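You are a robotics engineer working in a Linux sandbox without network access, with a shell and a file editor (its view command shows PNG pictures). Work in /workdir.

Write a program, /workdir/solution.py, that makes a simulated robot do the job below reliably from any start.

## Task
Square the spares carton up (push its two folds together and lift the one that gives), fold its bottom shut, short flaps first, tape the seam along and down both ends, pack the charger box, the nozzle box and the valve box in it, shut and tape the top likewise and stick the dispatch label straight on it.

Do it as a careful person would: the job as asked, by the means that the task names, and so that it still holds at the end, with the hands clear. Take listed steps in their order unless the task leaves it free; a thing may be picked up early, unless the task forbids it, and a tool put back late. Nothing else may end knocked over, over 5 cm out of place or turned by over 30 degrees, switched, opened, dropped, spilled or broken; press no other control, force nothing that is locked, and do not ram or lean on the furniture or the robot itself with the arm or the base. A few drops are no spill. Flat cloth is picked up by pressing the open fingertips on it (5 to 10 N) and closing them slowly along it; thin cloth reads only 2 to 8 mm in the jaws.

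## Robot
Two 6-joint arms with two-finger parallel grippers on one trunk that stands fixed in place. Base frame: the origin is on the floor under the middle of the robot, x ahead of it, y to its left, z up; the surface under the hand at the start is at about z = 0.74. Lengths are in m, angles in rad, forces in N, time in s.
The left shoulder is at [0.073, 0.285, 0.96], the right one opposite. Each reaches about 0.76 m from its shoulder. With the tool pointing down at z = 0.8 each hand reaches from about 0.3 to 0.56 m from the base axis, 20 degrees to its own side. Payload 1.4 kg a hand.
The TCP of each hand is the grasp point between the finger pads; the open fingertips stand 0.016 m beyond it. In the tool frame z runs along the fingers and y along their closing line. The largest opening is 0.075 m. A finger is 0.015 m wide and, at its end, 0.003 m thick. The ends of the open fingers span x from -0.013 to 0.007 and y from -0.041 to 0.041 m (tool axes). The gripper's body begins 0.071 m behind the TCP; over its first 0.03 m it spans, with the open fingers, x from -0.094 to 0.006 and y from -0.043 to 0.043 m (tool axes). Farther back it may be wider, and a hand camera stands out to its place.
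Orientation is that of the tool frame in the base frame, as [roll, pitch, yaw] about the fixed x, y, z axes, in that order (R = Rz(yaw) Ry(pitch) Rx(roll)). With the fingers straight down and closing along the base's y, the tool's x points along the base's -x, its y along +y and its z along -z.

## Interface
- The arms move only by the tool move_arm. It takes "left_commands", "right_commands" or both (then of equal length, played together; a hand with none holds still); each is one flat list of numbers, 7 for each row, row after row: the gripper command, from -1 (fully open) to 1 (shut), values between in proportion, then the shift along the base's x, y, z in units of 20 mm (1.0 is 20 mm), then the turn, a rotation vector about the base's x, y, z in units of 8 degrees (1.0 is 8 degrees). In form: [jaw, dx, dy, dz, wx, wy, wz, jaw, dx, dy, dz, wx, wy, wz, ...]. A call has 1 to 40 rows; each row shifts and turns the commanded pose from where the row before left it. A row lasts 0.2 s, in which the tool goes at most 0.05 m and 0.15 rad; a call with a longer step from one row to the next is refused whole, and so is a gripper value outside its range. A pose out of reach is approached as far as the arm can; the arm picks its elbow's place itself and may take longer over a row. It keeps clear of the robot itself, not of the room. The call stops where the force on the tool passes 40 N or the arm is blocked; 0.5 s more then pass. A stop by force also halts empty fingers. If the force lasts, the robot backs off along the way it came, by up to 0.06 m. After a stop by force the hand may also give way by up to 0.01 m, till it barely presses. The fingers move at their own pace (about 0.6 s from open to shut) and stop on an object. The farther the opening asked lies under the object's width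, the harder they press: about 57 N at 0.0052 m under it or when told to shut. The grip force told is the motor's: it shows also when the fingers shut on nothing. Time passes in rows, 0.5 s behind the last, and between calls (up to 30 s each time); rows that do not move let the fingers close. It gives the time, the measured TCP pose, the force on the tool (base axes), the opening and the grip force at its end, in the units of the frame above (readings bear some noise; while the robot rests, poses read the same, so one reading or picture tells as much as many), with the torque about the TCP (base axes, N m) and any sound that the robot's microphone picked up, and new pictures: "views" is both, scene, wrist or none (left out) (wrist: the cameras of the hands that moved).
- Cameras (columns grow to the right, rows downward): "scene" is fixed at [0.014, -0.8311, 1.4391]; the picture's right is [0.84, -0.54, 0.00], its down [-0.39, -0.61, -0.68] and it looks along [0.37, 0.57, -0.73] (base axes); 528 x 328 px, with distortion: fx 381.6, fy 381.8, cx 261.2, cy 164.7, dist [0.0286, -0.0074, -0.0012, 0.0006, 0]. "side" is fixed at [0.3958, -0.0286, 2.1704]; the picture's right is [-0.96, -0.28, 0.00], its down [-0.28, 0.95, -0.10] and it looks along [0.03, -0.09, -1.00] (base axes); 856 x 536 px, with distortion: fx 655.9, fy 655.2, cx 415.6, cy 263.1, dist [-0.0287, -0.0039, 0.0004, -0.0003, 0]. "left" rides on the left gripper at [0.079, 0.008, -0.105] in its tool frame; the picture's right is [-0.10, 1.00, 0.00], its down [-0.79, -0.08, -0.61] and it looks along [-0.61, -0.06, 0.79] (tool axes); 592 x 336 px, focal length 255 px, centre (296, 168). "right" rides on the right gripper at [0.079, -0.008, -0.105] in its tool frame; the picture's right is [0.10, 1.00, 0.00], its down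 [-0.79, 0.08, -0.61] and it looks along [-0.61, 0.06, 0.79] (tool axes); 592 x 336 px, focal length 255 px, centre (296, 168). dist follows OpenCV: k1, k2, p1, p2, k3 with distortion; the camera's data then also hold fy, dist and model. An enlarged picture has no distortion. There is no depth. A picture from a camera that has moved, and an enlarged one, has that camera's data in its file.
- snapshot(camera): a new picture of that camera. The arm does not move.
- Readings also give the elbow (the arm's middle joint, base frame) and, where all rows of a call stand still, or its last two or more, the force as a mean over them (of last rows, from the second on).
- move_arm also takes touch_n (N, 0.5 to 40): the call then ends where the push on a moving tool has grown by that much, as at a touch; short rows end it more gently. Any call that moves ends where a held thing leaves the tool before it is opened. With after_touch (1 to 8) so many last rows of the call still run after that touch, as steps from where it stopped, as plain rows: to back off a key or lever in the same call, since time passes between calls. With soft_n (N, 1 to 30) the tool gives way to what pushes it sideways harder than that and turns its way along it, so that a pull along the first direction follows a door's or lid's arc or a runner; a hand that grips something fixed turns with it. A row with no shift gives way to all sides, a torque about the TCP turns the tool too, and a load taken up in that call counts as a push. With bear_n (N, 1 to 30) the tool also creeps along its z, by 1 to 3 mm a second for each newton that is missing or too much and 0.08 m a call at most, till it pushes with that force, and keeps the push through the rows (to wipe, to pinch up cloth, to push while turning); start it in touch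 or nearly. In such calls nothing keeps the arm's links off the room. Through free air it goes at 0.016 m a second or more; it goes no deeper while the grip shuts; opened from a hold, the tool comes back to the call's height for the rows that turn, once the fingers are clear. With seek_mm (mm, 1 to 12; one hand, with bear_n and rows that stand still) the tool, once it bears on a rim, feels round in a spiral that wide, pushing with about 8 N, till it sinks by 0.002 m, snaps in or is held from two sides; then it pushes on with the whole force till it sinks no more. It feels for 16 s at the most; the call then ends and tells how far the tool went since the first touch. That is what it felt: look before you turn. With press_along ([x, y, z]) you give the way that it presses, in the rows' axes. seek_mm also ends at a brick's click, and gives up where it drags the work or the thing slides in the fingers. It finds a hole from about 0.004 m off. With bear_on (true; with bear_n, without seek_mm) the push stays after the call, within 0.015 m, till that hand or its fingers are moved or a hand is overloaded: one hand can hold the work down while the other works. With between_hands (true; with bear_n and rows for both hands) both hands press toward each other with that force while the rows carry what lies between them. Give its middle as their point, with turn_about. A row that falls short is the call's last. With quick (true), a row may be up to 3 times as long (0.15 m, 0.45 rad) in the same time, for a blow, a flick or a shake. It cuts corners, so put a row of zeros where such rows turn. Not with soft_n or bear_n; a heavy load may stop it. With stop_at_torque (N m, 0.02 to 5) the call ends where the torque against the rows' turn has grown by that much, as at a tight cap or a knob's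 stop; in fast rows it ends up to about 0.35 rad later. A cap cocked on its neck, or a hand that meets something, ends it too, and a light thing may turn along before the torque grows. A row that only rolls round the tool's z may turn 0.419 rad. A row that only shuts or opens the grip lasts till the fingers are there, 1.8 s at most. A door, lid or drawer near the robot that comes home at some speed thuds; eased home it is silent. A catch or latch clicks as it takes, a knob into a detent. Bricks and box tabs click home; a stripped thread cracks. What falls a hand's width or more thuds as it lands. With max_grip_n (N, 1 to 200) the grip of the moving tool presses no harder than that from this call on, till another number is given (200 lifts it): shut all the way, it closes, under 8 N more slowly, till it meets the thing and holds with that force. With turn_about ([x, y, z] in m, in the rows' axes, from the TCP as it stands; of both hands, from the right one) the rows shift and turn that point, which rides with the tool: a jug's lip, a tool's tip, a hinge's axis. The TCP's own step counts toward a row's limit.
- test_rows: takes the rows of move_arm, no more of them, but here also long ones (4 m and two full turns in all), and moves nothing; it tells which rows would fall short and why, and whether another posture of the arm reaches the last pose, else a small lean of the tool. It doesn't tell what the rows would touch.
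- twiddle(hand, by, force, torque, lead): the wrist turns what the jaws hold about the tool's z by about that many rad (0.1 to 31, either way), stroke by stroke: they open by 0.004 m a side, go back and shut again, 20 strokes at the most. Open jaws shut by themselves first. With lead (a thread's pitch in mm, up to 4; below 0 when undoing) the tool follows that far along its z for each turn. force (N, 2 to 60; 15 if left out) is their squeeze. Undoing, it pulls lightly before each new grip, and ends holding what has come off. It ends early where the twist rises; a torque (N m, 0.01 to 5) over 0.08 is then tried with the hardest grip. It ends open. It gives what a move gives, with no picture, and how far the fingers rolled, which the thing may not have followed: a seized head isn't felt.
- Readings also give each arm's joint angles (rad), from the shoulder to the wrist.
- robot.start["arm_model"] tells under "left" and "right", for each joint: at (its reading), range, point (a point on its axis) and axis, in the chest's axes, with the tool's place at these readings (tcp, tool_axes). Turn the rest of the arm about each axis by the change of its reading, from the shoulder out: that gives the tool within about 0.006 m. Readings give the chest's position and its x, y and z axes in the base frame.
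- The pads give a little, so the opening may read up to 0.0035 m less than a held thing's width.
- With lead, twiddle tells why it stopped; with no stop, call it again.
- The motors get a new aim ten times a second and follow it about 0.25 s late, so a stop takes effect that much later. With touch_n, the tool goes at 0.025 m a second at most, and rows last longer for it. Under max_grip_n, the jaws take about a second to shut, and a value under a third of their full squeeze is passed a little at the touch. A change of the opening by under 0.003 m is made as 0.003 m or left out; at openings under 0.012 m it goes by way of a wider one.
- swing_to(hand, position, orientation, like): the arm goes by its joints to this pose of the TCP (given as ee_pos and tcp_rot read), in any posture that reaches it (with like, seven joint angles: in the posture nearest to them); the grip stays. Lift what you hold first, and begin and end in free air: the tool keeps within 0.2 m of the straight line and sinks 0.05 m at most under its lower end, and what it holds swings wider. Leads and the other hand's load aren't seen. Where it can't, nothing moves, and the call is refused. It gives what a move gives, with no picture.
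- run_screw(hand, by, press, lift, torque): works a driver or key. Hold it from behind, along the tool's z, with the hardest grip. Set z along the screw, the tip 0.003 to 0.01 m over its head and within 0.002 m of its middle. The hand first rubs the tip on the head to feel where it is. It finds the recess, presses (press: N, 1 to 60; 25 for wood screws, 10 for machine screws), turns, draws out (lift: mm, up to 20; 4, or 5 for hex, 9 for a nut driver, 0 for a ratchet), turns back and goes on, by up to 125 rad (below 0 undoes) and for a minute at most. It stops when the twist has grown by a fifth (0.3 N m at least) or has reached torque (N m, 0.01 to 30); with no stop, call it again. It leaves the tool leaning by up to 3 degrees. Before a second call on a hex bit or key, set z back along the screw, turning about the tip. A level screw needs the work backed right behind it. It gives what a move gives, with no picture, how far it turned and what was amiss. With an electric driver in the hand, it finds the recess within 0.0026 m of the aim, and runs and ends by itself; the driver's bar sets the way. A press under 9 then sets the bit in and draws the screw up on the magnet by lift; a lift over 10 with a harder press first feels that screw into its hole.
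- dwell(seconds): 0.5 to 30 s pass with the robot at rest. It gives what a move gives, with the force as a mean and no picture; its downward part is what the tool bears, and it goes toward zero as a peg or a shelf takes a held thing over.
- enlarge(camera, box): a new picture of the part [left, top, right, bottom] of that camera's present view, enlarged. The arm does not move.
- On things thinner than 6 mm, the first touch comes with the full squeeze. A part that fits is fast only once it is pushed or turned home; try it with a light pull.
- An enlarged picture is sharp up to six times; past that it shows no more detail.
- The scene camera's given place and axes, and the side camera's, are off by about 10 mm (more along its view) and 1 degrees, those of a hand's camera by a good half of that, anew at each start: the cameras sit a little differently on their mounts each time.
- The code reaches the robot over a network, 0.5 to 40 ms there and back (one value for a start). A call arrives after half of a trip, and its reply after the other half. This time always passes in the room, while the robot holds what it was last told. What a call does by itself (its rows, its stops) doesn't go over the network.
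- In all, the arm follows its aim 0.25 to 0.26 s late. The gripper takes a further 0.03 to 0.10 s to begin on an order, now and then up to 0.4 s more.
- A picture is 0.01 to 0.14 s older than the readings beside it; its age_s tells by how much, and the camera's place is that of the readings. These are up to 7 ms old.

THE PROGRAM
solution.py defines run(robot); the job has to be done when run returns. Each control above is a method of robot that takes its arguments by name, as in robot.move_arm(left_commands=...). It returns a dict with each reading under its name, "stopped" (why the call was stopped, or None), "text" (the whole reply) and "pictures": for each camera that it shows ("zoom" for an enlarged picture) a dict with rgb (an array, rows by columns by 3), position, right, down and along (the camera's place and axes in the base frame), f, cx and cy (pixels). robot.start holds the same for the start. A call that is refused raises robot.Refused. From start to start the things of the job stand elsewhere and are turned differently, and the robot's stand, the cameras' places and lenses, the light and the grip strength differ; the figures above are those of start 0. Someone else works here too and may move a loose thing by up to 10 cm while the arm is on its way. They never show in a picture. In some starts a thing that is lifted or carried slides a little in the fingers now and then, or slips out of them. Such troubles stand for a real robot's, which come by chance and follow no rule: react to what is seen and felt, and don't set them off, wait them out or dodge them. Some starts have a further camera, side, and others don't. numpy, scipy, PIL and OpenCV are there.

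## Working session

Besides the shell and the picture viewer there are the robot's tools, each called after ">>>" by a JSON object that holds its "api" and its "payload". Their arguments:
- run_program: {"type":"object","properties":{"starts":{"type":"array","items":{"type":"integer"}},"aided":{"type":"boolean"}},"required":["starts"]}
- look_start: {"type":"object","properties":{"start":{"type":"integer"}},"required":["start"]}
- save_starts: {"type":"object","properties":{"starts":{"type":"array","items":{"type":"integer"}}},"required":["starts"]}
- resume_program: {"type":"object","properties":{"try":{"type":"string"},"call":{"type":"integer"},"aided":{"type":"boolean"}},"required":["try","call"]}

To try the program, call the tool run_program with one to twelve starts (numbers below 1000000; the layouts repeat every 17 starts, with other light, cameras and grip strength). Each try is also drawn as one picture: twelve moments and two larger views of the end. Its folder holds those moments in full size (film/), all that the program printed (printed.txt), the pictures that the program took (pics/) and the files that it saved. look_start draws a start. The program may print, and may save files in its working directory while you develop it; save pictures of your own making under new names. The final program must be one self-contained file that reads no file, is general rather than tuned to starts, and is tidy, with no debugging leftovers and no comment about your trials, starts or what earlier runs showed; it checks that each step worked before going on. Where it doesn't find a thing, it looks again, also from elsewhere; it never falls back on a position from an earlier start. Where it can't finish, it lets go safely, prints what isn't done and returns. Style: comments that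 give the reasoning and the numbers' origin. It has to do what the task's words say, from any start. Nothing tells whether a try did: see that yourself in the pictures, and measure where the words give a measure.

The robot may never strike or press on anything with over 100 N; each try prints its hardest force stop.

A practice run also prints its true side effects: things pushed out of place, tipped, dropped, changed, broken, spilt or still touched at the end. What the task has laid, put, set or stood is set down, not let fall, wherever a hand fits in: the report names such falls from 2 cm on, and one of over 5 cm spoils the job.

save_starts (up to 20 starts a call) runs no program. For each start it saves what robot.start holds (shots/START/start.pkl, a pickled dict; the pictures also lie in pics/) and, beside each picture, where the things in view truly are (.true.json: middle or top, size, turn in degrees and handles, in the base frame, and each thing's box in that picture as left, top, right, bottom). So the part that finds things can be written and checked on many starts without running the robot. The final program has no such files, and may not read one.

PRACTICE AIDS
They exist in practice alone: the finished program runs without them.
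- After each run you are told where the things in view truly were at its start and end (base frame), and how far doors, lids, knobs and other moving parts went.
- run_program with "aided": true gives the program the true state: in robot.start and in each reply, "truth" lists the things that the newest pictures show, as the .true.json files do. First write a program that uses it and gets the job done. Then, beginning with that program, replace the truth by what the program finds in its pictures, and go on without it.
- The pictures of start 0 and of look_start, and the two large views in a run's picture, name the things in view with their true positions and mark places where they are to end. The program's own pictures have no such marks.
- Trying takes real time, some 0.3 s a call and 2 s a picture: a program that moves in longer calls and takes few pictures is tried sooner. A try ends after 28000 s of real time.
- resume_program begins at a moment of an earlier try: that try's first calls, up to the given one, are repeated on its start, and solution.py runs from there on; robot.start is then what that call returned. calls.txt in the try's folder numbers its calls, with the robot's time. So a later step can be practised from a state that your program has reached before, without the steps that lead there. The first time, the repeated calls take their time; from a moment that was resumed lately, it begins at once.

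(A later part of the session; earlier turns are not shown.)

```bash
cd /workdir; cat src/a_base.py src/b_arm.py
```

```text
from contextlib import suppress

import cv2
import numpy as np
from scipy.ndimage import map_coordinates
from scipy.spatial import ConvexHull
from scipy.spatial.transform import Rotation

X, Y, Z = np.eye(3)
TABLE = 0.74                    # height of the work surface; the arms are calibrated against it
HANDS = ("left", "right")


class Trouble(Exception):
    """A step did not work out."""


# ---------------------------------------------------------------------------------------------
# Small geometry. Lengths are in m; angles are in degrees, except joint angles and rotation vectors.
# ---------------------------------------------------------------------------------------------

def vec(*values):
    return np.array(values, float)


def norm(v):
    return np.linalg.norm(v, axis=-1)


def unit(v):
    return np.asarray(v, float) / norm(v)[..., None]


def sin(degrees):
    return np.sin(np.radians(degrees))


def cos(degrees):
    return np.cos(np.radians(degrees))


def wrap(degrees, period=360):
    return (degrees + period / 2) % period - period / 2


def bearing(v):
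    return np.degrees(np.arctan2(v[1], v[0]))


def heading(yaw):
    return vec(cos(yaw), sin(yaw), 0)


def spin(axis, radians):
    """Rotation matrices about a unit axis, for one angle or an array of them."""
    x, y, z = axis
    k = np.array([[0, -z, y], [z, 0, -x], [-y, x, 0]])
    a = np.asarray(radians, float)[..., None, None]
    return np.eye(3) + np.sin(a) * k + (1 - np.cos(a)) * (k @ k)


def turn(axis, degrees):
    return spin(unit(axis), np.radians(degrees))


def rotvec(R):
    return Rotation.from_matrix(R).as_rotvec()


def matrix(v):
    return Rotation.from_rotvec(v).as_matrix()


def frame(z, x):
    """Axes (as columns) with this z, and x as near as can be to the one given."""
    z = unit(z)
    x = unit(x - z * (x @ z))
    return np.column_stack([x, np.cross(z, x), z])


def beads(a, b, ra, rb, n):
    """A row of n spheres [x, y, z, radius] from a to b."""
    return np.linspace([*a, ra], [*b, rb], n)


SIGNS = np.array([[i, j, k] for i in (-1, 1) for j in (-1, 1) for k in (-1, 1)])


class Block:
    """An oriented box: an obstacle for the planner, and a part of a model for the cameras."""

    def __init__(self, centre, axes, size):
        self.centre, self.axes, self.half = np.asarray(centre, float), axes, np.asarray(size, float) / 2

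    def corners(self):
        return self.centre + (SIGNS * self.half) @ self.axes.T

    def gap(self, spheres):
        d = np.abs((spheres[..., :3] - self.centre) @ self.axes) - self.half
        return norm(np.maximum(d, 0)) + np.minimum(d.max(-1), 0) - spheres[..., 3]

    def hides(self, eye, points):
        """Which points lie behind the block, seen from the eye."""
        start, rays = (eye - self.centre) @ self.axes, (points - eye) @ self.axes + 1e-9
        a, b = (-self.half - start) / rays, (self.half - start) / rays
        return np.maximum(np.minimum(a, b).max(-1), 0) < np.minimum(np.maximum(a, b).min(-1), 0.98)

    def spheres(self, radius):
        """Spheres that fill the block, for when a hand carries it."""
        reach = np.maximum(self.half - 0.7 * radius, 0)
        grid = np.meshgrid(*[np.linspace(-r, r, int(np.ceil(1.4 * r / radius)) + 1) for r in reach])
        points = self.centre + np.stack(grid, -1).reshape(-1, 3) @ self.axes.T
        return np.c_[points, np.full(len(points), radius)]


# ---------------------------------------------------------------------------------------------
# The arms
# ---------------------------------------------------------------------------------------------

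# Joint ranges and link lengths as robot.start["arm_model"] gives them (its third joint is a dummy).
RANGE = np.array([[-2.583, 3.019], [-1.535, 2.059], [0.035, 3.054], [-1.535, 1.535], [0.035, 3.106], [-2.059, 2.059]])
MOUNT, SHOULDER, UPPER, FORE, WRIST, HAND = vec(0.06, 0.3, 0.96), 0.02, 0.264, vec(0.245, 0, 0.06), 0.074, vec(0.1663, 0, -0.044)
TOOL_AXES = np.column_stack([-Z, Y, X])
TIP = 0.016                     # the fingertips stand this far beyond the TCP
OPEN = 0.075
MARGIN = 0.03                   # free moves keep this far from everything; the tool strays by half as much
# Each joint acts as a spring with dry friction: it stops short of its aim by LAG (rad) and gives
# way by torque / STIFFNESS. Both follow from commanded against measured angles.
LAG = vec(0.006, 0.013, 0.013, 0.017, 0.017, 0.016)
STIFFNESS = vec(80, 80, 80, 10, 10, 10)
STRAIN = 0.085                  # a tool that stays 0.1 m behind its command counts as blocked
# Spread of what the readings do not show: the arm's mounting (shift, tilt), the zeros of its
# joints, and its camera's mounting (shift, tilt). These 18 numbers are found anew at each start.
ERROR_SPREAD = np.repeat([0.007, 0.02, 0.03, 0.03, 0.005, 0.01], 3)


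def hand_spheres(opening):
    """The hand in tool axes: two wedge-shaped fingers, the body, and the camera on its stalk."""
    rows = []
    for s in (1, -1):
        y = s * opening / 2
        rows += [beads((-0.003, y + s * 0.002, 0.010), (-0.004, y + s * 0.011, -0.06), 0.008, 0.013, 6),
                 beads((-0.02, y + s * 0.005, -0.005), (-0.078, y + s * 0.011, -0.065), 0.007, 0.013, 5),
                 beads((-0.025, y + s * 0.008, -0.035), (-0.04, y + s * 0.011, -0.06), 0.012, 0.016, 2)]
    rows += [beads((x, -0.04, -0.088), (x, 0.04, -0.088), 0.021, 0.021, 3) for x in (-0.075, -0.044, -0.012)]
    rows += [beads((-0.044, 0, -0.12), (-0.044, 0, -0.166), 0.038, 0.04, 3),
             beads((0.01, 0, -0.112), (0.06, 0, -0.112), 0.01, 0.01, 4), [[0.087, 0, -0.112, 0.026]]]
    return np.vstack(rows)


class Way:
    """A waypoint: the TCP's true pose, the jaws' opening (None keeps it) and the force to push with."""

    def __init__(self, p, R, jaw=None, push=(0, 0, 0)):
        self.p, self.R, self.jaw, self.push = np.asarray(p, float), R, jaw, np.asarray(push, float)

    def shifted(self, by, jaw=None):
        return Way(self.p + by, self.R, self.jaw if jaw is None else jaw)

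    def back(self, distance, jaw=None):
        return self.shifted(-self.R[:, 2] * distance, jaw)


def tip_at(point, R, jaw=None, push=(0, 0, 0)):
    return Way(point - R[:, 2] * TIP, R, jaw, push)


def pointing(toward, tilt, roll=0):
    """Tool axes with the fingers tilted from straight down toward a bearing. At roll 0 the camera is on the low side."""
    return frame(heading(toward) * sin(tilt) - Z * cos(tilt), -heading(toward) * cos(tilt) - Z * sin(tilt)) @ turn(Z, roll)


class Arm:
    """Kinematics of one arm, and what is known of its state."""

    def __init__(self, name):
        self.name = name
        self.side = 1 if name == "right" else -1
        self.mount = MOUNT * vec(1, -self.side, 1)
        self.error = np.zeros(18)
        self.q = self.aim = self.command = None     # measured joints, wanted joints, last commanded pose
        self.width = self.jaw = OPEN                # measured and wanted opening
        self.drift = np.zeros(6)                    # which way each joint last went, -1 to 1
        self.bias = np.zeros(6)                     # what is left of the joints' lag, near one pose
        self.push = np.zeros(3)
        self.let_go()

    def let_go(self):
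        """Forget the held thing: its spheres, its weight (N) and middle, and the point that pushes (tool axes)."""
        self.cargo, self.weight, self.weight_at, self.point = np.zeros((0, 4)), 0.0, np.zeros(3), Z * TIP

    def holds(self):
        return self.width > self.jaw + 0.0012

    def chain(self, q):
        """TCP, tool axes, and the joints' places and axes as the readings have them; q may be a stack."""
        s = self.side
        q = np.moveaxis(np.asarray(q, float), -1, 0)
        R1 = spin(Z, s * q[0])
        R2, R3, R4 = (R1 @ spin(Y, a) for a in np.cumsum([q[1], q[2] - np.pi / 2, q[3]], axis=0))
        R5 = R4 @ spin(Z, -s * (q[4] - np.pi / 2))
        R6 = R5 @ spin(X, s * q[5])
        shoulder = self.mount + R1[..., 0] * SHOULDER
        elbow = shoulder + R2[..., 2] * UPPER
        wrist = elbow + R3 @ FORE
        knuckle = wrist + R4[..., 0] * WRIST
        places = np.stack([self.mount + 0 * elbow, shoulder, elbow, wrist, knuckle, knuckle], -2)
        axes = np.stack([s * R1[..., 2], R1[..., 1], R1[..., 1], R1[..., 1], -s * R4[..., 2], s * R5[..., 0]], -2)
        return knuckle + R6 @ HAND, R6 @ TOOL_AXES, places, axes

    def solve(self, p, R):
        """Inverse of chain (elbow up): the joint angles, and how much reach is to spare."""
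        s, fore = self.side, norm(FORE)
        knuckle = p - R @ TOOL_AXES.T @ HAND - self.mount
        pan = np.arctan2(knuckle[1], knuckle[0])
        R6 = spin(Z, -pan) @ R @ TOOL_AXES.T
        pitch = (np.arctan2(-R6[2, 0], R6[0, 0]) + 2) % (2 * np.pi) - 2
        yaw = np.arcsin(np.clip(R6[1, 0], -1, 1))
        rest = spin(Z, -yaw) @ spin(Y, -pitch) @ R6
        out, up = norm(knuckle[:2]) - SHOULDER - WRIST * np.cos(pitch), knuckle[2] + WRIST * np.sin(pitch)
        span = np.hypot(out, up)
        bend = np.arccos(np.clip((span ** 2 - UPPER ** 2 - fore ** 2) / (2 * UPPER * fore), -1, 1))
        q2 = np.arctan2(out, up) - np.arctan2(fore * np.sin(bend), UPPER + fore * np.cos(bend))
        q3 = bend + np.arctan2(FORE[2], FORE[0])
        q = vec(s * pan, q2, q3, pitch - q2 - q3 + np.pi / 2, np.pi / 2 - s * yaw, s * np.arctan2(rest[2, 1], rest[1, 1]))
        return q, UPPER + fore - span

    def true(self, q=None, error=None):
        """Where the TCP, the tool axes and the joints truly are at these readings."""
        e = self.error if error is None else error
        p, R, places, _ = self.chain((self.q if q is None else q) + e[6:12])
        tilt, origin = matrix(e[3:6]), self.mount + e[:3]
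        return origin + (p - self.mount) @ tilt.T, tilt @ R, origin + (places - self.mount) @ tilt.T

    def joints(self, way):
        """The readings at which the TCP is truly at way, and the reach to spare."""
        tilt = matrix(self.error[3:6])
        q, spare = self.solve(self.mount + (way.p - self.mount - self.error[:3]) @ tilt, tilt.T @ way.R)
        return q - self.error[6:12], spare

    def ease(self, q, spare=1.0):
        """How far (rad) a posture is from the joints' ends; below 0 it cannot be taken.
        Near its ends the fifth joint folds the hand against the wrist, so it keeps 0.25 more."""
        margin = np.minimum(q - RANGE[:, 0], RANGE[:, 1] - q) - vec(0, 0, 0, 0, 0.25, 0)
        return np.minimum(margin.min(-1), 10 * spare)

    def here(self, jaw=None, push=(0, 0, 0)):
        """The pose that the hand was last sent to."""
        return Way(*self.true(self.aim)[:2], jaw, push)

    def spheres(self, q=None, opening=None, laden=True):
        """The arm as spheres: 15 from the shoulder to the wrist, then the hand and what it holds."""
        p, R, places = self.true(q)
        hand = np.vstack([hand_spheres(self.width if opening is None else opening), self.cargo[:None if laden else 0]])
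        mix = np.vstack([np.linspace(np.eye(6)[i], np.eye(6)[i + 1], n) for i, n in ((1, 5), (2, 7), (3, 3))])
        radii = np.r_[np.linspace(0.055, 0.05, 5), np.linspace(0.048, 0.04, 7), [0.042] * 3, hand[:, 3]]
        centres = np.concatenate([mix @ places, p[..., None, :] + hand[:, :3] @ np.swapaxes(R, -1, -2)], -2)
        return np.concatenate([centres, np.broadcast_to(radii[:, None], centres.shape[:-1] + (1,))], -1)

    def levers(self, q, point):
        """Joint torques per newton (6 x 3) for a force at this point of the tool."""
        p, R, places, axes = self.chain(q)
        return np.cross(axes, p + R @ point - places)

    def give(self, q):
        """How far the pushing point gives way for each newton (3 x 3)."""
        levers = self.levers(q, self.point)
        return levers.T @ (levers / STIFFNESS[:, None])

    def bearable(self, push):
        """The push, cut down to what the soft joints can keep up."""
        return push / max(norm(self.give(self.aim) @ push) / STRAIN, 1)

    def sag(self, q):
        return LAG * self.drift + self.bias + self.levers(q, self.weight_at) @ Z * self.weight / STIFFNESS

    def command_for(self, q, push):
        """The pose to ask for so that the soft joints come to rest at q and push with that force."""
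        self.drift = np.clip(self.drift + (q - self.aim) / 0.003, -1, 1)
        self.aim, self.push = q, push
        q = q + self.sag(q) + self.levers(q, self.point) @ push / STIFFNESS
        return self.chain(np.clip(q, RANGE[:, 0] + 0.005, RANGE[:, 1] - 0.005))[:2]

    def felt(self):
        """The force that the tool exerts, from how far the joints stay behind their command."""
        torque = (self.solve(*self.command)[0] - self.q - self.sag(self.q)) * STIFFNESS
        doubt = LAG * STIFFNESS
        return np.linalg.lstsq(self.levers(self.q, self.point) / doubt[:, None], torque / doubt, rcond=None)[0]

    def tip(self, q=None):
        """Where the tool's pushing point is."""
        p, R, _ = self.true(q)
        return p + R @ self.point

    def miss(self):
        return self.tip() - self.tip(self.aim)


def sphere_gap(a, b):
    """Least gap between each set of spheres in the stack a and the spheres b."""
    square = (a[..., :3] ** 2).sum(-1)[..., None] + (b[..., :3] ** 2).sum(-1)[..., None, :] \
        - 2 * a[..., :3] @ np.swapaxes(b[..., :3], -1, -2)
    return (np.sqrt(np.maximum(square, 0)) - a[..., 3:] - b[..., None, :, 3]).min((-1, -2))


class Rig:
    """Moves both arms along true poses, and finds ways round obstacles."""

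    def __init__(self, robot):
        self.robot = robot
        self.arms = {name: Arm(name) for name in HANDS}
        self.heard = ""
        self.random = np.random.default_rng(0)
        self.read(robot.start)
        self.restart()

    def read(self, reply):
        for name, arm in self.arms.items():
            if name + "_ee_pos" in reply:
                R = Rotation.from_euler("xyz", reply[name + "_tcp_rot"]).as_matrix()
                arm.q = arm.solve(np.array(reply[name + "_ee_pos"]), R)[0]
                arm.width = reply[name + "_gripper_width"]

    def restart(self):
        """At the start and after a stop, both hands' commands begin from the measured poses."""
        for arm in self.arms.values():
            arm.aim, arm.command = arm.q, arm.chain(arm.q)[:2]
            arm.drift, arm.bias, arm.push = np.zeros(6), np.zeros(6), np.zeros(3)

    def call(self, control, **arguments):
        try:
            reply = getattr(self.robot, control)(**arguments)
        except self.robot.Refused as refusal:
            raise Trouble(f"{control} was refused: {refusal}")
        self.read(reply)
        self.heard += reply["text"]
        return reply

    def play(self, tracks, **options):
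        """Send tracks of (joints, opening, push), one sample for each 0.2 s, as rows of move_arm."""
        count = len(next(iter(tracks.values())))
        rows = {name: [] for name in tracks}
        for i in range(count):
            steps = {}
            for name, track in tracks.items():
                arm = self.arms[name]
                q, arm.jaw, push = track[i]
                before, arm.command = arm.command, arm.command_for(q, push)
                steps[name] = arm.command[0] - before[0], rotvec(arm.command[1] @ before[1].T)
            # A row may go 0.05 m and 0.15 rad; its units are 20 mm and 8 degrees.
            parts = int(max(max(norm(d) / 0.049, norm(r) / 0.148) for d, r in steps.values())) + 1
            for name, (d, r) in steps.items():
                rows[name] += [[1 - 2 * self.arms[name].jaw / OPEN, *(d / parts / 0.02), *(r / parts / np.radians(8))]] * parts
            if i == count - 1 or len(rows[name]) > 35:
                reply = self.call("move_arm", **{n + "_commands": np.ravel(r).tolist() for n, r in rows.items()}, **options)
                rows = {name: [] for name in tracks}
                if reply["stopped"]:
                    self.restart()
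                    raise Trouble("a move was stopped: " + reply["stopped"])
                # Rows that fall short leave the command where the arm got to.
                for arm in [self.arms[name] for name in tracks if name + " hand out of reach" in reply["text"]]:
                    short = norm(arm.miss())
                    arm.aim = arm.q
                    arm.command = arm.command_for(arm.q, arm.push)
                    if short > 0.02:
                        raise Trouble(f"the {arm.name} arm fell short")

    def move(self, speed=0.1, swivel=35, rate=20, wait=0, **ways):
        """Straight moves through waypoints (left=..., right=...), the hands keeping step with each other."""
        ways = {name: way if isinstance(way, list) else [way] for name, way in ways.items()}
        last = {name: arm.here(arm.jaw, arm.push) for name, arm in self.arms.items()}
        tracks = {name: [] for name in ways}
        for i in range(max(map(len, ways.values()))):
            legs = {name: (last[name], way[min(i, len(way) - 1)]) for name, way in ways.items()}
            seconds = max(max(norm(b.p - a.p) / speed, np.degrees(norm(rotvec(b.R @ a.R.T))) / swivel, norm(b.push - a.push) / rate)
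                          for a, b in legs.values())
            count = int(seconds / 0.2 - 1e-6) + 1
            for name, (a, b) in legs.items():
                arm, jaw = self.arms[name], a.jaw if b.jaw is None else b.jaw
                for f in np.arange(1, count + 1) / count:
                    q, spare = arm.joints(Way(a.p + f * (b.p - a.p), matrix(f * rotvec(b.R @ a.R.T)) @ a.R))
                    if arm.ease(q, spare) < -0.15:
                        raise Trouble(f"the {name} arm cannot reach {np.round(b.p, 2)}")
                    tracks[name].append((q, jaw, a.push + f * (b.push - a.push)))
                last[name] = Way(b.p, b.R, jaw, b.push)
        # The spheres are about 10 mm fatter than the arms.
        gap = sphere_gap(*[arm.spheres(np.array([arm.aim] + [q for q, _, _ in tracks.get(name, [])])) for name, arm in self.arms.items()])
        if gap.min() < min(gap[0] - 0.003, -0.012):
            raise Trouble("the arms would meet")
        self.play({name: track + track[-1:] * round(wait / 0.2) for name, track in tracks.items()})

    def grip(self, name, opening, force=200):
        """Work the jaws of a hand that stands still; gives the opening reached."""
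        arm = self.arms[name]
        self.play({name: [(arm.aim, opening, arm.push)] * 4}, max_grip_n=force)
        return arm.width

    def trim(self, *names):
        """Take out what friction has left of the error, before fine work near this pose."""
        for name in names:
            arm = self.arms[name]
            short = arm.aim - arm.q
            # A joint that has to go back must first cross its friction band.
            back = (np.abs(short) > 0.004) & (short * arm.drift < 0)
            arm.drift[back] = np.sign(short[back])
            arm.bias += short * np.where(back, 0.5, 1)
        self.play({name: [(self.arms[name].aim, self.arms[name].jaw, self.arms[name].push)] for name in names})

    def clearance(self, name, q, blocks, opening=None, touched=None):
        """Least gap, for a stack of postures, to the table, the blocks, the arm's own links and the other arm.
        For work on the blocks in touched, the fingers' last 3 cm may touch those and the table, the rest may
        brush them, and the other arm is left out."""
        arm = self.arms[name]
        body = spheres = arm.spheres(q, opening)
        gaps = [block.gap(spheres[..., 3:, :]).min(-1) for block in blocks] + [sphere_gap(spheres[..., 15:, :], spheres[..., :9, :])]
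        if touched is None:
            gaps.append(sphere_gap(spheres, self.arms[HANDS[name == "left"]].spheres()))
        else:
            body = np.delete(spheres, 15 + np.flatnonzero(hand_spheres(0)[:, 2] > TIP - 0.04), axis=-2)
            gaps += [block.gap(body).min(-1) + 0.006 for block in touched]
        return np.min(gaps + [(body[..., 2] - body[..., 3]).min(-1) - TABLE], axis=0)

    def way_out(self, name, q, blocks, opening):
        """A posture with more room that can be reached from q by a short straight shift which comes no nearer to anything."""
        arm = self.arms[name]
        gap, (p, R, _) = self.clearance(name, q, blocks, opening), arm.true(q)
        if gap > MARGIN:
            return q
        shifts = [0.06 * unit(d) for d in [-R[:, 2], *(np.array(list(np.ndindex(3, 3, 3))) - 1)] if d.any()]
        ends, spare = map(np.array, zip(*[arm.joints(Way(p + shift, R)) for shift in shifts]))
        lines = np.linspace(q, ends, 9)[1:]
        gaps = self.clearance(name, lines, blocks, opening)
        merit = np.minimum(gaps, MARGIN + 0.004) + 2 * np.minimum(np.minimum.accumulate(gaps) - gap, 0) - 0.0005 * np.arange(8)[:, None]
        merit = np.where(arm.ease(lines) >= min(arm.ease(q), 0.05), merit, -1) - (spare < 0)
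        return lines[np.unravel_index(merit.argmax(), merit.shape)] if merit.max() > gap else q

    def route(self, name, ends, blocks, opening):
        """Joint postures from one end to the other that keep the margin; nearer only where the ends are."""
        arm = self.arms[name]
        end_gap = self.clearance(name, ends, blocks, opening)

        def free(a, b):
            q = np.linspace(a, b, int(np.abs(b - a).max() / 0.04) + 2)
            wanted = (end_gap - 0.004 + 0.06 * np.abs(q[:, None] - ends).max(-1)).min(-1)
            return (self.clearance(name, q, blocks, opening) >= np.minimum(wanted, MARGIN)).all()

        if free(*ends):
            return list(ends)
        # Two trees of postures grow from the ends till they meet; then corners are cut.
        trees = [[(q, None)] for q in ends]
        for i in range(1500):
            tree, facing = trees[i % 2], trees[1 - i % 2]
            target = np.clip(ends[i % 2] + self.random.normal(0, self.random.choice([0.2, 0.5, 1.0]), 6), *RANGE.T)
            near = min(tree, key=lambda node: norm(node[0] - target))
            q = near[0] + (target - near[0]) * min(1, 0.6 / norm(target - near[0]))
            if arm.ease(q) < 0.1 or not free(near[0], q):
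                continue
            tree.append((q, near))
            met = min(facing, key=lambda node: norm(node[0] - q))
            if free(q, met[0]):
                break
        else:
            raise Trouble(f"no free way for the {name} arm")
        path = []
        for node in (tree[-1], met)[::1 - 2 * (i % 2)]:
            path.reverse()
            while node:
                path.append(node[0])
                node = node[1]
        for _ in range(60):
            if len(path) > 2:
                i, j = np.sort(self.random.choice(len(path) - 1, 2, replace=False))
                a, b = (path[k] + (path[k + 1] - path[k]) * self.random.random() for k in (i, j))
                if free(a, b):
                    path[i + 1:j + 1] = [a, b]
        return path

    def travel(self, name, goal, blocks, jaw=None, pace=1.0):
        """Go through free air to a waypoint or a posture."""
        arm = self.arms[name]
        if isinstance(goal, Way):
            jaw = goal.jaw if jaw is None else jaw
            goal, spare = arm.joints(goal)
            if arm.ease(goal, spare) < -0.15:
                raise Trouble(f"the {name} arm cannot reach its goal")
        jaw = arm.jaw if jaw is None else jaw
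        opening = max(jaw, arm.width)
        ends = np.array([self.way_out(name, q, blocks, opening) for q in (arm.aim, goal)])
        track = []
        # 0.2 m/s and 0.65 rad/s stay within what a row allows; near things it goes at under half of that.
        # The arm trails its command, so it waits at each corner, and takes 0.6 s to come to rest at the end.
        for path, share, rest in (([arm.aim, ends[0]], 0.45, 1), (self.route(name, ends, blocks, opening), pace, 2), ([ends[1], goal], 0.45, 3)):
            dense = np.vstack([np.linspace(a, b, 20) for a, b in zip(path, path[1:])])
            p, R = arm.chain(dense)[:2]
            seconds = np.r_[0, np.cumsum(np.maximum(norm(np.diff(p, axis=0)) / 0.2, norm(rotvec(R[1:] @ np.swapaxes(R[:-1], 1, 2))) / 0.65))] / share
            times = np.linspace(0, seconds[-1], int(seconds[-1] / 0.2) + 2)[1:]
            if seconds[-1] > 1e-6:
                track += list(np.column_stack([np.interp(times, seconds, c) for c in dense.T])) + [path[-1]] * rest
        arm.bias = np.zeros(6)
        self.play({name: [(q, jaw, np.zeros(3)) for q in track + [goal]]})
```

```bash
cd /workdir; cat src/d_things.py src/e_look.py
```

```text
# ---------------------------------------------------------------------------------------------
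# The things of the job, with their sizes as measured
# ---------------------------------------------------------------------------------------------

LENGTH, WIDTH, BOARD, FLAP = 0.24, 0.17, 0.0035, 0.087      # inside length and width of the carton
SHORT_WALL, LONG_WALL = 0.093, 0.101                        # the long flaps hinge one board higher
FLAPS = ("left end", "right end", "near", "far")                 # two short flaps, then two long ones


class Carton:
    """The carton from its values: x, y, yaw, shear (the angle at its left fold) and the upper flaps' angles.

    u runs along its length to the robot's right, w across it away from the robot. It may be "lying" on a
    long wall with the bottom flaps toward the robot, or stand on "flaps", or on its "base" when that is shut.
    Own axes: u, across, and along the tube toward the upper flaps. Flaps stand at 0 and are shut at 90."""

    def __init__(self, values):
        self.values = values
        self.yaw, self.shear, self.rests = values["yaw"], values["shear"], values["rests"]
        self.u = heading(self.yaw)
        self.w = np.cross(Z, self.u)
        if self.rests == "lying":
            self.axes, height = np.column_stack([self.u, Z, -self.w]), BOARD + WIDTH / 2 * sin(self.shear)
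        else:
            self.axes, height = np.column_stack([self.u, self.w, Z]), LONG_WALL / 2 + (FLAP if self.rests == "flaps" else BOARD / 2)
        self.centre = vec(values["x"], values["y"], TABLE + height)
        self.top = self.centre + Z * (LONG_WALL + BOARD) / 2        # the middle of the shut top

    def wall(self, name):
        """A wall's middle, its direction along, its inward normal, its length and its height."""
        u, v, n = self.axes.T
        slant = u * cos(self.shear) + v * sin(self.shear)
        sign = -1 if name in FLAPS[::2] else 1
        if name in FLAPS[:2]:
            inward = -sign * np.cross(slant, n)
            return self.centre + sign * u * LENGTH / 2 - inward * BOARD / 2, slant, inward, WIDTH, SHORT_WALL
        return self.centre + sign * (slant * WIDTH / 2 + v * BOARD / 2), u, -sign * v, LENGTH, LONG_WALL

    def flap(self, name, angle=None, end=1):
        """A flap's hinge, its direction from the hinge to its edge, and the normal along which it is folded."""
        middle, _, inward, _, height = self.wall(name)
        n, a = self.axes[:, 2] * end, self.values[name] if angle is None else angle
        return middle + n * height / 2, n * cos(a) + inward * sin(a), inward * cos(a) - n * sin(a)

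    def blocks(self, *without):
        """Its walls and flaps, but for these upper flaps."""
        blocks = []
        for name in FLAPS:
            middle, along, inward, length, height = self.wall(name)
            blocks.append(Block(middle, np.column_stack([along, self.axes[:, 2], inward]), (length, height, BOARD)))
            for end, angle in ((1, None), (-1, 90 if self.rests == "base" else 0))[name in without:]:
                hinge, out, normal = self.flap(name, angle, end)
                blocks.append(Block(hinge + out * FLAP / 2, np.column_stack([along, out, normal]), (length - 0.004, FLAP, BOARD)))
        return blocks

    def points(self):
        """Points 3 cm apart all over its boards."""
        return np.vstack([block.spheres(0.02)[:, :3] for block in self.blocks()] + [block.corners() for block in self.blocks()])

    def but(self, **changes):
        return Carton(dict(self.values, **changes))


def carton_model(values):
    return [(block.corners(), "card") for block in Carton(values).blocks()]


def flat_carton(x, y, yaw):
    return dict(dict.fromkeys(FLAPS, 0.0), x=x, y=y, yaw=yaw, shear=2.2, rests="lying")


def placed(values, offset, size):
    """A block that stands on the table, offset (along, across) from the place in values."""
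    axes = turn(Z, values["yaw"])
    return Block(vec(values["x"], values["y"], values.get("floor", TABLE) + size[2] / 2) + axes @ vec(*offset, 0), axes, size)


def top_face(block):
    return block.corners()[1::2]


BOXES = {"charger box": ((0.105, 0.055, 0.040), "blue"), "nozzle box": ((0.085, 0.045, 0.032), "orange"),
         "valve box": ((0.070, 0.050, 0.036), "white")}
LABEL, FEEDER, FEEDER_BACK = (0.114, 0.076), (0.118, 0.120, 0.075), 0.026   # the label's yaw points from its barcode to the feeder's back
LEAFLET = vec(0.193, 0.42, 0.265)                                           # a tent, its yaw from its front to its back


def box_model(values):
    size, paint = BOXES[values["name"]]
    block = placed(values, (0, 0), size)
    # A white box's sides look dark in the shade, so only its top counts as white.
    return [(block.corners(), "thing"), (top_face(block) if paint == "white" else block.corners(), paint)]


def feeder_model(values):
    return [(placed(values, (FEEDER_BACK, 0), FEEDER).corners(), "thing"), (top_face(placed(values, (0, 0), (*LABEL, FEEDER[2]))), "white"),
            (top_face(placed(values, (0, 0), (*LABEL, FEEDER[2]))), "thing")]


def leaflet_front(values):
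    depth, width, height = LEAFLET
    axes = turn(Z, values["yaw"]) @ turn(Y, np.degrees(np.arctan2(depth / 2, height)))
    return Block(placed(values, (-depth / 4, 0), LEAFLET).centre, axes, (0.002, width, np.hypot(depth / 2, height)))


def leaflet_model(values):
    return [(leaflet_front(values).corners(), "white")]


# The tape gun's own axes: forward along the handle, toward the side that leads when taping, and along the roll.
# It lies on the table with the third pointing down.
HANDLE = Block((-0.095, 0.0175, 0), np.eye(3), (0.126, 0.022, 0.027))
ROLL, ROLL_RADIUS, HUB_RADIUS, GUN_HALF = vec(0.031, -0.007, 0), 0.054, 0.036, 0.029
ROLLER, ROLLER_RADIUS = vec(0.136, 0.053, 0), 0.012
CIRCLE = np.array([heading(a) for a in range(0, 360, 15)])
GUN_SPHERES = np.vstack([beads((-0.148, 0.0175, 0), (-0.04, 0.0175, 0), 0.017, 0.017, 7),
                         [[*(ROLL + 0.03 * c + Z * z), 0.025] for c in CIRCLE[::3] for z in (-0.006, 0.006)],
                         beads(ROLLER - Z * 0.018, ROLLER + Z * 0.018, 0.012, 0.012, 3),
                         beads((0.11, 0.035, -0.015), (0.11, 0.035, 0.015), 0.015, 0.015, 2), [[-0.04, -0.022, 0.018, 0.016]]])


def gun_parts(origin, axes):
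    """The handle, the roll, and the hub that shows on one face of the roll."""
    parts = [(HANDLE.corners(), "red"), (np.vstack([ROLL + ROLL_RADIUS * CIRCLE + Z * z for z in (-0.025, 0.025)]), "roll"),
             (ROLL + HUB_RADIUS * CIRCLE - Z * 0.025, "red")]
    return [(origin + corners @ axes.T, paint) for corners, paint in parts]


def lying_gun(values):
    return vec(values["x"], values["y"], TABLE + GUN_HALF), frame(-Z, heading(values["yaw"]))


def gun_model(values):
    return gun_parts(*lying_gun(values))


MODELS = dict(dict.fromkeys(BOXES, box_model), feeder=feeder_model, leaflet=leaflet_model, gun=gun_model, carton=carton_model)


def obstacle(name, values):
    """The blocks that the arms have to keep clear of."""
    if name == "carton":
        return Carton(values).blocks()
    if name == "leaflet":
        return [leaflet_front(values), placed(values, (LEAFLET[0] / 4, 0), LEAFLET * vec(0.5, 1, 1))]
    if name == "feeder":
        return [placed(values, (FEEDER_BACK, 0), FEEDER), Block(vec(values["x"], values["y"], TABLE + FEEDER[2]), turn(Z, values["yaw"]), (*LABEL, 0.002))]
    if name == "gun":
        return [placed(values, (-0.095, -0.0175), (0.126, 0.024, 0.045)), placed(values, (0.02, 0.007), (0.135, 0.11, 0.058)),
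                placed(values, (0.115, -0.04), (0.07, 0.05, 0.058))]
    return [placed(values, (0, 0), BOXES[name][0])]


# ---------------------------------------------------------------------------------------------
# Keeping track of the bench
# ---------------------------------------------------------------------------------------------

PARKED = vec(-0.3, -1.0, 2.2, 1.3, 1.57, 0)     # drawn back over its own mount, out of the fixed cameras' way
BODY = [Block((-0.04, 0, 1.1), np.eye(3), (0.16, 0.16, 0.9)), Block((0.055, 0, 0.87), np.eye(3), (0.23, 0.91, 0.05))]   # pole and plate
# Till the bench has been seen, the arms stay above anything low on it, and off its far part where tall things stand.
UNSEEN = [Block((0.5, 0, TABLE), np.eye(3), (0.6, 2, 0.2)), Block((0.9, 0, 0.8), np.eye(3), (0.72, 2, 0.6))]
NEAR_SPREAD = dict(x=0.02, y=0.02, yaw=8)
LOOSE = ("gun", *BOXES)


class Bench:
    """The robot, its cameras, and where everything is believed to be."""

    def __init__(self, robot):
        self.rig = Rig(robot)
        self.arms = self.rig.arms
        pictures = robot.start["pictures"]
        self.errors = {name: self.arms[name].error if name in HANDS else np.zeros(6) for name in pictures}
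        self.first = {name: View(name, picture, self.arms, self.errors) for name, picture in pictures.items()}
        self.things, self.unseen = {}, UNSEEN
        self.table_edge = None

    def other(self, hand):
        return self.arms[HANDS[hand == "left"]]

    def blocks(self, *without):
        return BODY + self.unseen + [b for name, values in self.things.items() if name not in without for b in obstacle(name, values)]

    def travel(self, hand, goal, *without, **options):
        self.rig.travel(hand, goal, self.blocks(*without), **options)

    def park(self, *hands):
        for hand in hands:
            if norm(self.arms[hand].aim - PARKED) > 0.1:
                self.travel(hand, PARKED)

    def room(self, points, *without):
        """The least gap from each set of points to the things on the bench."""
        spheres = np.concatenate([points, 0 * points[..., :1]], -1)
        return np.min([block.gap(spheres).min(-1) for block in self.blocks(*without)], axis=0)

    def eases(self, hand, ways, *without, touched=(), beside=None):
        """How well a hand can take each of these waypoints: 1 with 0.3 rad and 15 mm to spare, below 0 not at all.
        Its fingertips may touch the blocks in touched; the other hand takes the waypoints in beside meanwhile."""
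        arm, other = self.arms[hand], self.other(hand)
        q, spare = map(np.array, zip(*map(arm.joints, ways)))
        strain = norm([arm.give(posture) @ way.push for posture, way in zip(q, ways)])
        ease = np.minimum(arm.ease(q, spare) / 0.3, 1 - (strain - 0.7 * STRAIN) / STRAIN * 1.5)
        gap = self.rig.clearance(hand, q, self.blocks(*without), ways[0].jaw, touched)
        if beside:
            facing = other.spheres(np.array([other.joints(way)[0] for way in beside]), beside[0].jaw)
            gap = np.minimum(gap, sphere_gap(arm.spheres(q, ways[0].jaw), facing))
        return np.minimum(np.minimum(ease, gap / 0.015), 1) - 3 * (ease < -0.3)

    def comfort(self, *arguments, **options):
        return self.eases(*arguments, **options).min()

    def plan_turns(self, hand, path, options, cartons, beside=None):
        """Tool axes for each waypoint of path(axes), from the options [(cost, axes)], so that the hand has room beside
        the carton (as it is at each waypoint) and turns little. Gives them, and the least ease on the way."""
        costs, axes = map(np.array, zip(*options))
        paths = [path([R] * len(cartons)) for R in axes]
        apart = np.arccos(np.clip((np.einsum("aij,bij->ab", axes, axes) - 1) / 2, -1, 1))
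        total, eases, before = np.zeros(len(axes)), [], []
        for i, carton in enumerate(cartons):
            eases.append(self.eases(hand, [p[i] for p in paths], "carton", touched=carton.blocks(), beside=beside and beside[i] and [beside[i]]))
            through = total + 0.5 * apart + 3 * apart ** 2
            before.append(through.argmin(1))
            total = through.min(1) + costs + (1 - eases[-1]) ** 2
        chosen = [total.argmin()]
        for links in before[:0:-1]:
            chosen.insert(0, links[chosen[0]])
        return axes[chosen], min(ease[i] for ease, i in zip(eases, chosen))

    @staticmethod
    def choose(score, options):
        """Of the options (each with its cost first), the one that scores best after its cost, and its score."""
        best, best_score, best_net = None, -np.inf, -np.inf
        for cost, *option in sorted(options, key=lambda o: o[0]):
            if 1 - cost <= best_net:
                break
            value = score(*option)
            if value - cost > best_net:
                best, best_score, best_net = option, value, value - cost
        return best, best_score

    def snap(self, hand):
        """A picture from a hand's camera. It is older than its readings, so the arm has to be at rest."""
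        for _ in range(3):
            before = self.arms[hand].q
            picture = self.rig.call("snapshot", camera=hand)["pictures"][hand]
            if np.abs(self.arms[hand].q - before).max() < 0.002:
                break
            self.rig.call("dwell", seconds=0.5)
        return View(hand, picture, self.arms, self.errors)

    def zooms(self, point, radius):
        """Enlarged pictures round a point, from each fixed camera that has it in view."""
        views = []
        for name, view in self.first.items():
            uv = view.project(point)
            if name not in HANDS and ((uv > 0) & (uv < view.size)).all():
                half = min(view.f * radius / norm(point - view.place) / view.size[1], 0.5) * view.size
                uv = np.clip(uv, half, view.size - half)
                reply = self.rig.call("enlarge", camera=name, box=[int(v) for v in (*(uv - half), *(uv + half))])
                views.append(View(name, reply["pictures"]["zoom"], self.arms, self.errors))
        return views

    def vantages(self, hand, target, distances, heights=(45, 60, 78)):
        """Free postures in which the hand's camera has the target in the upper part of its picture, above the fingers."""
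        arm, camera = self.arms[hand], self.first[hand]
        postures = []
        for distance in distances:
            for height in heights:
                for around in range(0, 360, 20):
                    sight = heading(around) * cos(height) - Z * sin(height)
                    for roll in range(-90, 91, 30):
                        R = frame(sight, heading(around - 90)) @ turn(Z, roll) @ turn(X, -8) @ camera.axes.T
                        q, spare = arm.joints(Way(target - sight * distance - R @ camera.place, R))
                        if arm.ease(q, spare) > 0.1 and abs(q[0]) < 1.5:
                            postures.append(q)
        postures = np.reshape(postures, (-1, 6))
        postures = postures[self.rig.clearance(hand, postures, self.blocks()) > 0.035]
        if not len(postures):
            raise Trouble(f"the {hand} hand finds no place to look from")
        return postures

    def look(self, hand, target, distance=0.3, count=1, heights=(45, 60, 78)):
        """Pictures of the target from count places: the handiest one, and then others well apart from it."""
        arm = self.arms[hand]
        postures = self.vantages(hand, target, (distance, distance * 1.25), heights)
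        p, R, _ = arm.true(postures)
        sights = unit(target - p - R @ self.first[hand].place)
        views, cost = [], np.zeros(len(postures))
        for _ in range(count):
            best = np.argmin(cost + norm(postures - arm.aim))
            self.travel(hand, postures[best])
            views.append(self.snap(hand))
            cost += 8 * np.maximum(0, 0.6 - norm(sights - sights[best]))
        return views

    def find_flat(self, views):
        """The flat carton: a tan rectangle whose upper layer has its slots 35 mm from the middle, toward the left fold."""
        size = (LENGTH + WIDTH, LONG_WALL + 2 * FLAP)
        score, x, y, yaw = rectangles(views, "card", TABLE + 0.008, size, 0.03, wanted=1)[0]
        return flat_carton(x, y, yaw) if score > 0.35 else None

    def slots_first(self, views, values):
        """The flat carton's values, turned by half a turn if its slots lie on the other side."""
        carton, dark = Carton(values), []
        for along in (-0.035, 0.035):
            points = carton.centre + Z * 0.006 + np.outer(np.r_[-0.12:-0.06:8j, 0.06:0.12:8j], carton.w) + carton.u * along
            lines = points[:, None] + np.linspace(-0.012, 0.012, 25)[:, None] * carton.u
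            shades = np.vstack([sample(np.float32(v.rgb[..., 0]), v.project(lines[v.sees(points)])) for v in views])
            dark.append(np.mean(1 - shades.min(1) / (np.median(shades, axis=1) + 1)))
        return dict(values, yaw=wrap(values["yaw"] + 180 * (dark[1] > dark[0])))

    def calibrate(self):
        """Find the errors of both arms and all cameras, with the flat carton as the target."""
        self.park(*HANDS)
        middle = vec(0.45, -0.2, TABLE)
        views = self.zooms(middle, 1.0)
        carton = self.find_flat(views) or self.find_flat(views + self.look("right", middle, 0.4, 3))
        if not carton:
            raise Trouble("the flat carton was not found")
        middle = Carton(carton).centre
        self.park(*HANDS)
        views = self.zooms(middle, 0.3)
        for hand in HANDS[::-1]:
            # Twelve postures as unlike as can be show each joint's error to about 2 mm at the fingers.
            postures = self.vantages(hand, middle, (0.28, 0.36, 0.44), (38, 50, 65, 80))
            chosen = [postures[np.argmin(norm(postures - self.arms[hand].aim))]]
            while len(chosen) < 12:
                chosen.append(postures[np.argmax(np.min([norm((postures - q) * vec(2, 1.5, 1, 1, 1, 0.7)) for q in chosen], 0))])
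            while chosen:
                self.travel(hand, chosen.pop(np.argmin(norm(chosen - self.arms[hand].aim))))
                views.append(self.snap(hand))
            self.park(hand)
        spread = dict(x=0.03, y=0.03, yaw=6, **{v.camera: ERROR_SPREAD if v.camera in HANDS else FIXED_SPREAD for v in views})
        for reaches in ((0.05, 0.04, 0.025, 0.012), (0.05, 0.025, 0.012, 0.006, 0.004, 0.003)):
            carton = fit(views, carton_model, dict(carton, **{name: 0 * e for name, e in self.errors.items()}), spread, reaches)
            support, carton = carton.support, self.slots_first(views, flat_carton(carton["x"], carton["y"], carton["yaw"]))
        return (carton, views) if support > 0.7 else (None, views)

    def candidates(self, name, views):
        """Rough places at which a thing may be, from maps of its paint."""
        if name == "leaflet":
            return [search(views[::4], leaflet_model, dict(x=0.8, y=-0.2, yaw=0), 0.22, 35, 0.02)]
        if name == "gun":
            found = rectangles(views, "red", TABLE + 0.038, (0.126, 0.028), wanted=2)
            return [dict(zip("xy", vec(x, y, 0) - frame(-Z, heading(a)) @ HANDLE.centre), yaw=a)
                    for _, x, y, yaw in found for a in (yaw, yaw + 180)]
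        if name == "feeder":
            found = rectangles(views, "white", TABLE + FEEDER[2], LABEL, wanted=4)
            return [dict(x=x, y=y, yaw=a) for _, x, y, yaw in found for a in (yaw, yaw + 180)]
        size, paint = BOXES[name]
        found = rectangles(views, paint, TABLE + size[2], size[:2], allowed=self.clear_of(name), wanted=4)
        return [dict(name=name, x=x, y=y, yaw=a) for _, x, y, yaw in found for a in (yaw, yaw + 90)]

    def clear_of(self, name):
        """The cells of the map that lie over the table and under no other thing."""
        points = np.dstack([PLAN, np.full(PLAN.shape[:2], TABLE + 0.07), np.zeros(PLAN.shape[:2])])
        gaps = [b.gap(points) for other in ("leaflet", "feeder", "gun") if other != name and other in self.things
                for b in obstacle(other, self.things[other])]
        return (np.min(gaps + [PLAN[..., 0] - self.table_edge], 0) > 0.015)

    def find(self, name, views):
        """Find a thing anywhere in these views; None if nothing fits well."""
        for view in views:
            view.screens = BODY
        fits = [fit(views, MODELS[name], guess, NEAR_SPREAD) for guess in self.candidates(name, views)]
        best = max(fits, key=Fit.merit)
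        return best if best.support > 0.35 and best.count > 25 else None

    def refit(self, name, views, *variants, **spread):
        """Bring a thing's values up to date, from the last ones or variants of them. If it was moved, it is sought 13 cm round.
        Gives whether it was found."""
        model, spread = MODELS[name], dict(NEAR_SPREAD, **spread)
        guesses = [dict(self.things[name], **variant) for variant in variants or [{}]]
        for view in views:
            view.screens = self.blocks(name)
        best = max((fit(views, model, guess, spread) for guess in guesses), key=Fit.merit)
        if best.support < 0.6 and best.seen > 20:
            best = max([best] + [fit(views, model, search(views, model, guess, 0.13, 40), spread) for guess in guesses], key=Fit.merit)
        if name == "carton" and best["rests"] != "lying":
            best = fit(views, model, self.read_flaps(views, best), dict(spread, shear=5 * (best["rests"] == "flaps")))
        if best.support > 0.4 and best.count > 20:
            self.things[name] = best
        return self.things[name] is best

    def read_flaps(self, views, values):
        """The carton's values with its upper flaps' angles measured by their free edges, which show even against other card."""
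        angles = np.arange(-70, 126, 1.5)
        for name in FLAPS[::-1]:
            carton = Carton(values)
            _, along, _, length, _ = carton.wall(name)
            hinge, out, normal = carton.flap(name, angles[:, None])
            score, edge = -np.abs(angles - values[name]) / 12, out * (FLAP - 0.001)
            for view in views:
                screens, view.screens = view.screens, view.screens + carton.blocks(name)
                for side in (-1, 1):
                    ends = [hinge + normal * side * BOARD / 2 + along * s * (length / 2 - 0.002) for s in (-1, 1)]
                    score += view.contrast(ends[0] + edge, ends[1] + edge) + 0.3 * sum(view.contrast(end + 0.3 * edge, end + edge) for end in ends)
                # Where a flap would show against the table or the room, the paint has to be card.
                face = hinge + (out * FLAP * 0.85)[:, None] + np.linspace(-0.45, 0.45, 16)[:, None] * along * length
                score -= (view.sees(face) * (1 - sample(view.paint("card"), view.project(face)))).sum(1)
                view.screens = screens
            if score.max() > 10:        # a flap that is hidden keeps its last value
                values = dict(values, **{name: angles[score.argmax()]})
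        return values

    def centre(self, name):
        return np.mean([block.centre for block in obstacle(name, self.things[name])], axis=0)

    def glance(self, target, *hands):
        """A last look before a touch, from where the hands are: has somebody moved the target or a thing near it?
        Small changes of the target are taken over."""
        views = [self.snap(hand) for hand in hands] + self.zooms(self.centre(target), 0.3)
        near = [name for name in self.things if name in LOOSE and norm(self.centre(name) - self.centre(target)) < 0.45]
        for name in dict.fromkeys([target] + near):
            before = self.things[name]
            if not self.refit(name, views) and name == target:
                raise Trouble(f"the {name} is not where it was")
            after, self.things[name] = self.things[name], self.things[name] if name == target else before
            if np.hypot(after["x"] - before["x"], after["y"] - before["y"]) > 0.015 or abs(after["yaw"] - before["yaw"]) > 12:
                self.things[name] = after
                raise Trouble(f"the {name} was moved")

    def refresh(self, *names):
        """Look for these things anew, each with the hand on its side."""
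        for hand in HANDS:
            own = [name for name in names if (name == "gun") == (hand == "right")]
            for count in (2, 3):
                if own:
                    middle = np.mean([self.centre(name) for name in own], axis=0)
                    views = self.look(hand, middle, 0.32, count) + self.zooms(middle, 0.3)
                    own = [name for name in own if not self.refit(name, views)]
            for name in own:
                self.things[name] = self.find(name, views) or self.things[name]

    def back_off(self):
        """After a mishap: both hands let go, draw back along their fingers and park."""
        for hand, arm in self.arms.items():
            with suppress(Trouble):
                self.rig.restart()
                self.rig.grip(hand, OPEN if arm.holds() else arm.jaw)
                arm.let_go()
                self.rig.move(speed=0.06, **{hand: arm.here().back(0.04).shifted(Z * 0.015)})
        for hand in HANDS * 2:
            with suppress(Trouble):
                self.park(hand)

    def survey(self):
        """Calibrate, then find the table's edge and everything on the table."""
        for _ in range(3):      # a poor fit means that the carton was moved meanwhile
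            carton, views = self.calibrate()
            if carton:
                break
        else:
            raise Trouble("the cameras could not be calibrated")
        self.things["carton"] = carton
        for view in views:
            view.maps.pop("robot", None)
        middle = Carton(carton).centre
        views = views[::2] + self.zooms(middle, 1.0)
        covered = (plan_view(views, "table", TABLE)[0] + plan_view(views, "card", TABLE)[0])[:, np.abs(PLAN[0, :, 1] - middle[1]) < 0.45]
        self.table_edge = PLAN[np.argmax(np.median(covered, axis=1) > 0.6), 0, 0]
        for hand, names, spots in (("right", ("leaflet", "gun"), [(0.45, -0.6), (0.65, -0.3)]),
                                   ("left", ("feeder", *BOXES), [(0.35, 0.12), (0.55, 0.15)])):
            for count in (1, 3):
                missing = [name for name in names if name not in self.things]
                if missing:
                    views += [v for spot in spots for v in self.look(hand, vec(*spot, TABLE), 0.36, count)]
                for name in missing:
                    found = self.find(name, views)
                    if found:
                        self.things[name] = found
            self.park(hand)
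        missing = [name for name in MODELS if name not in self.things]
        if missing:
            raise Trouble("not found: " + ", ".join(missing))
        self.unseen = []
```

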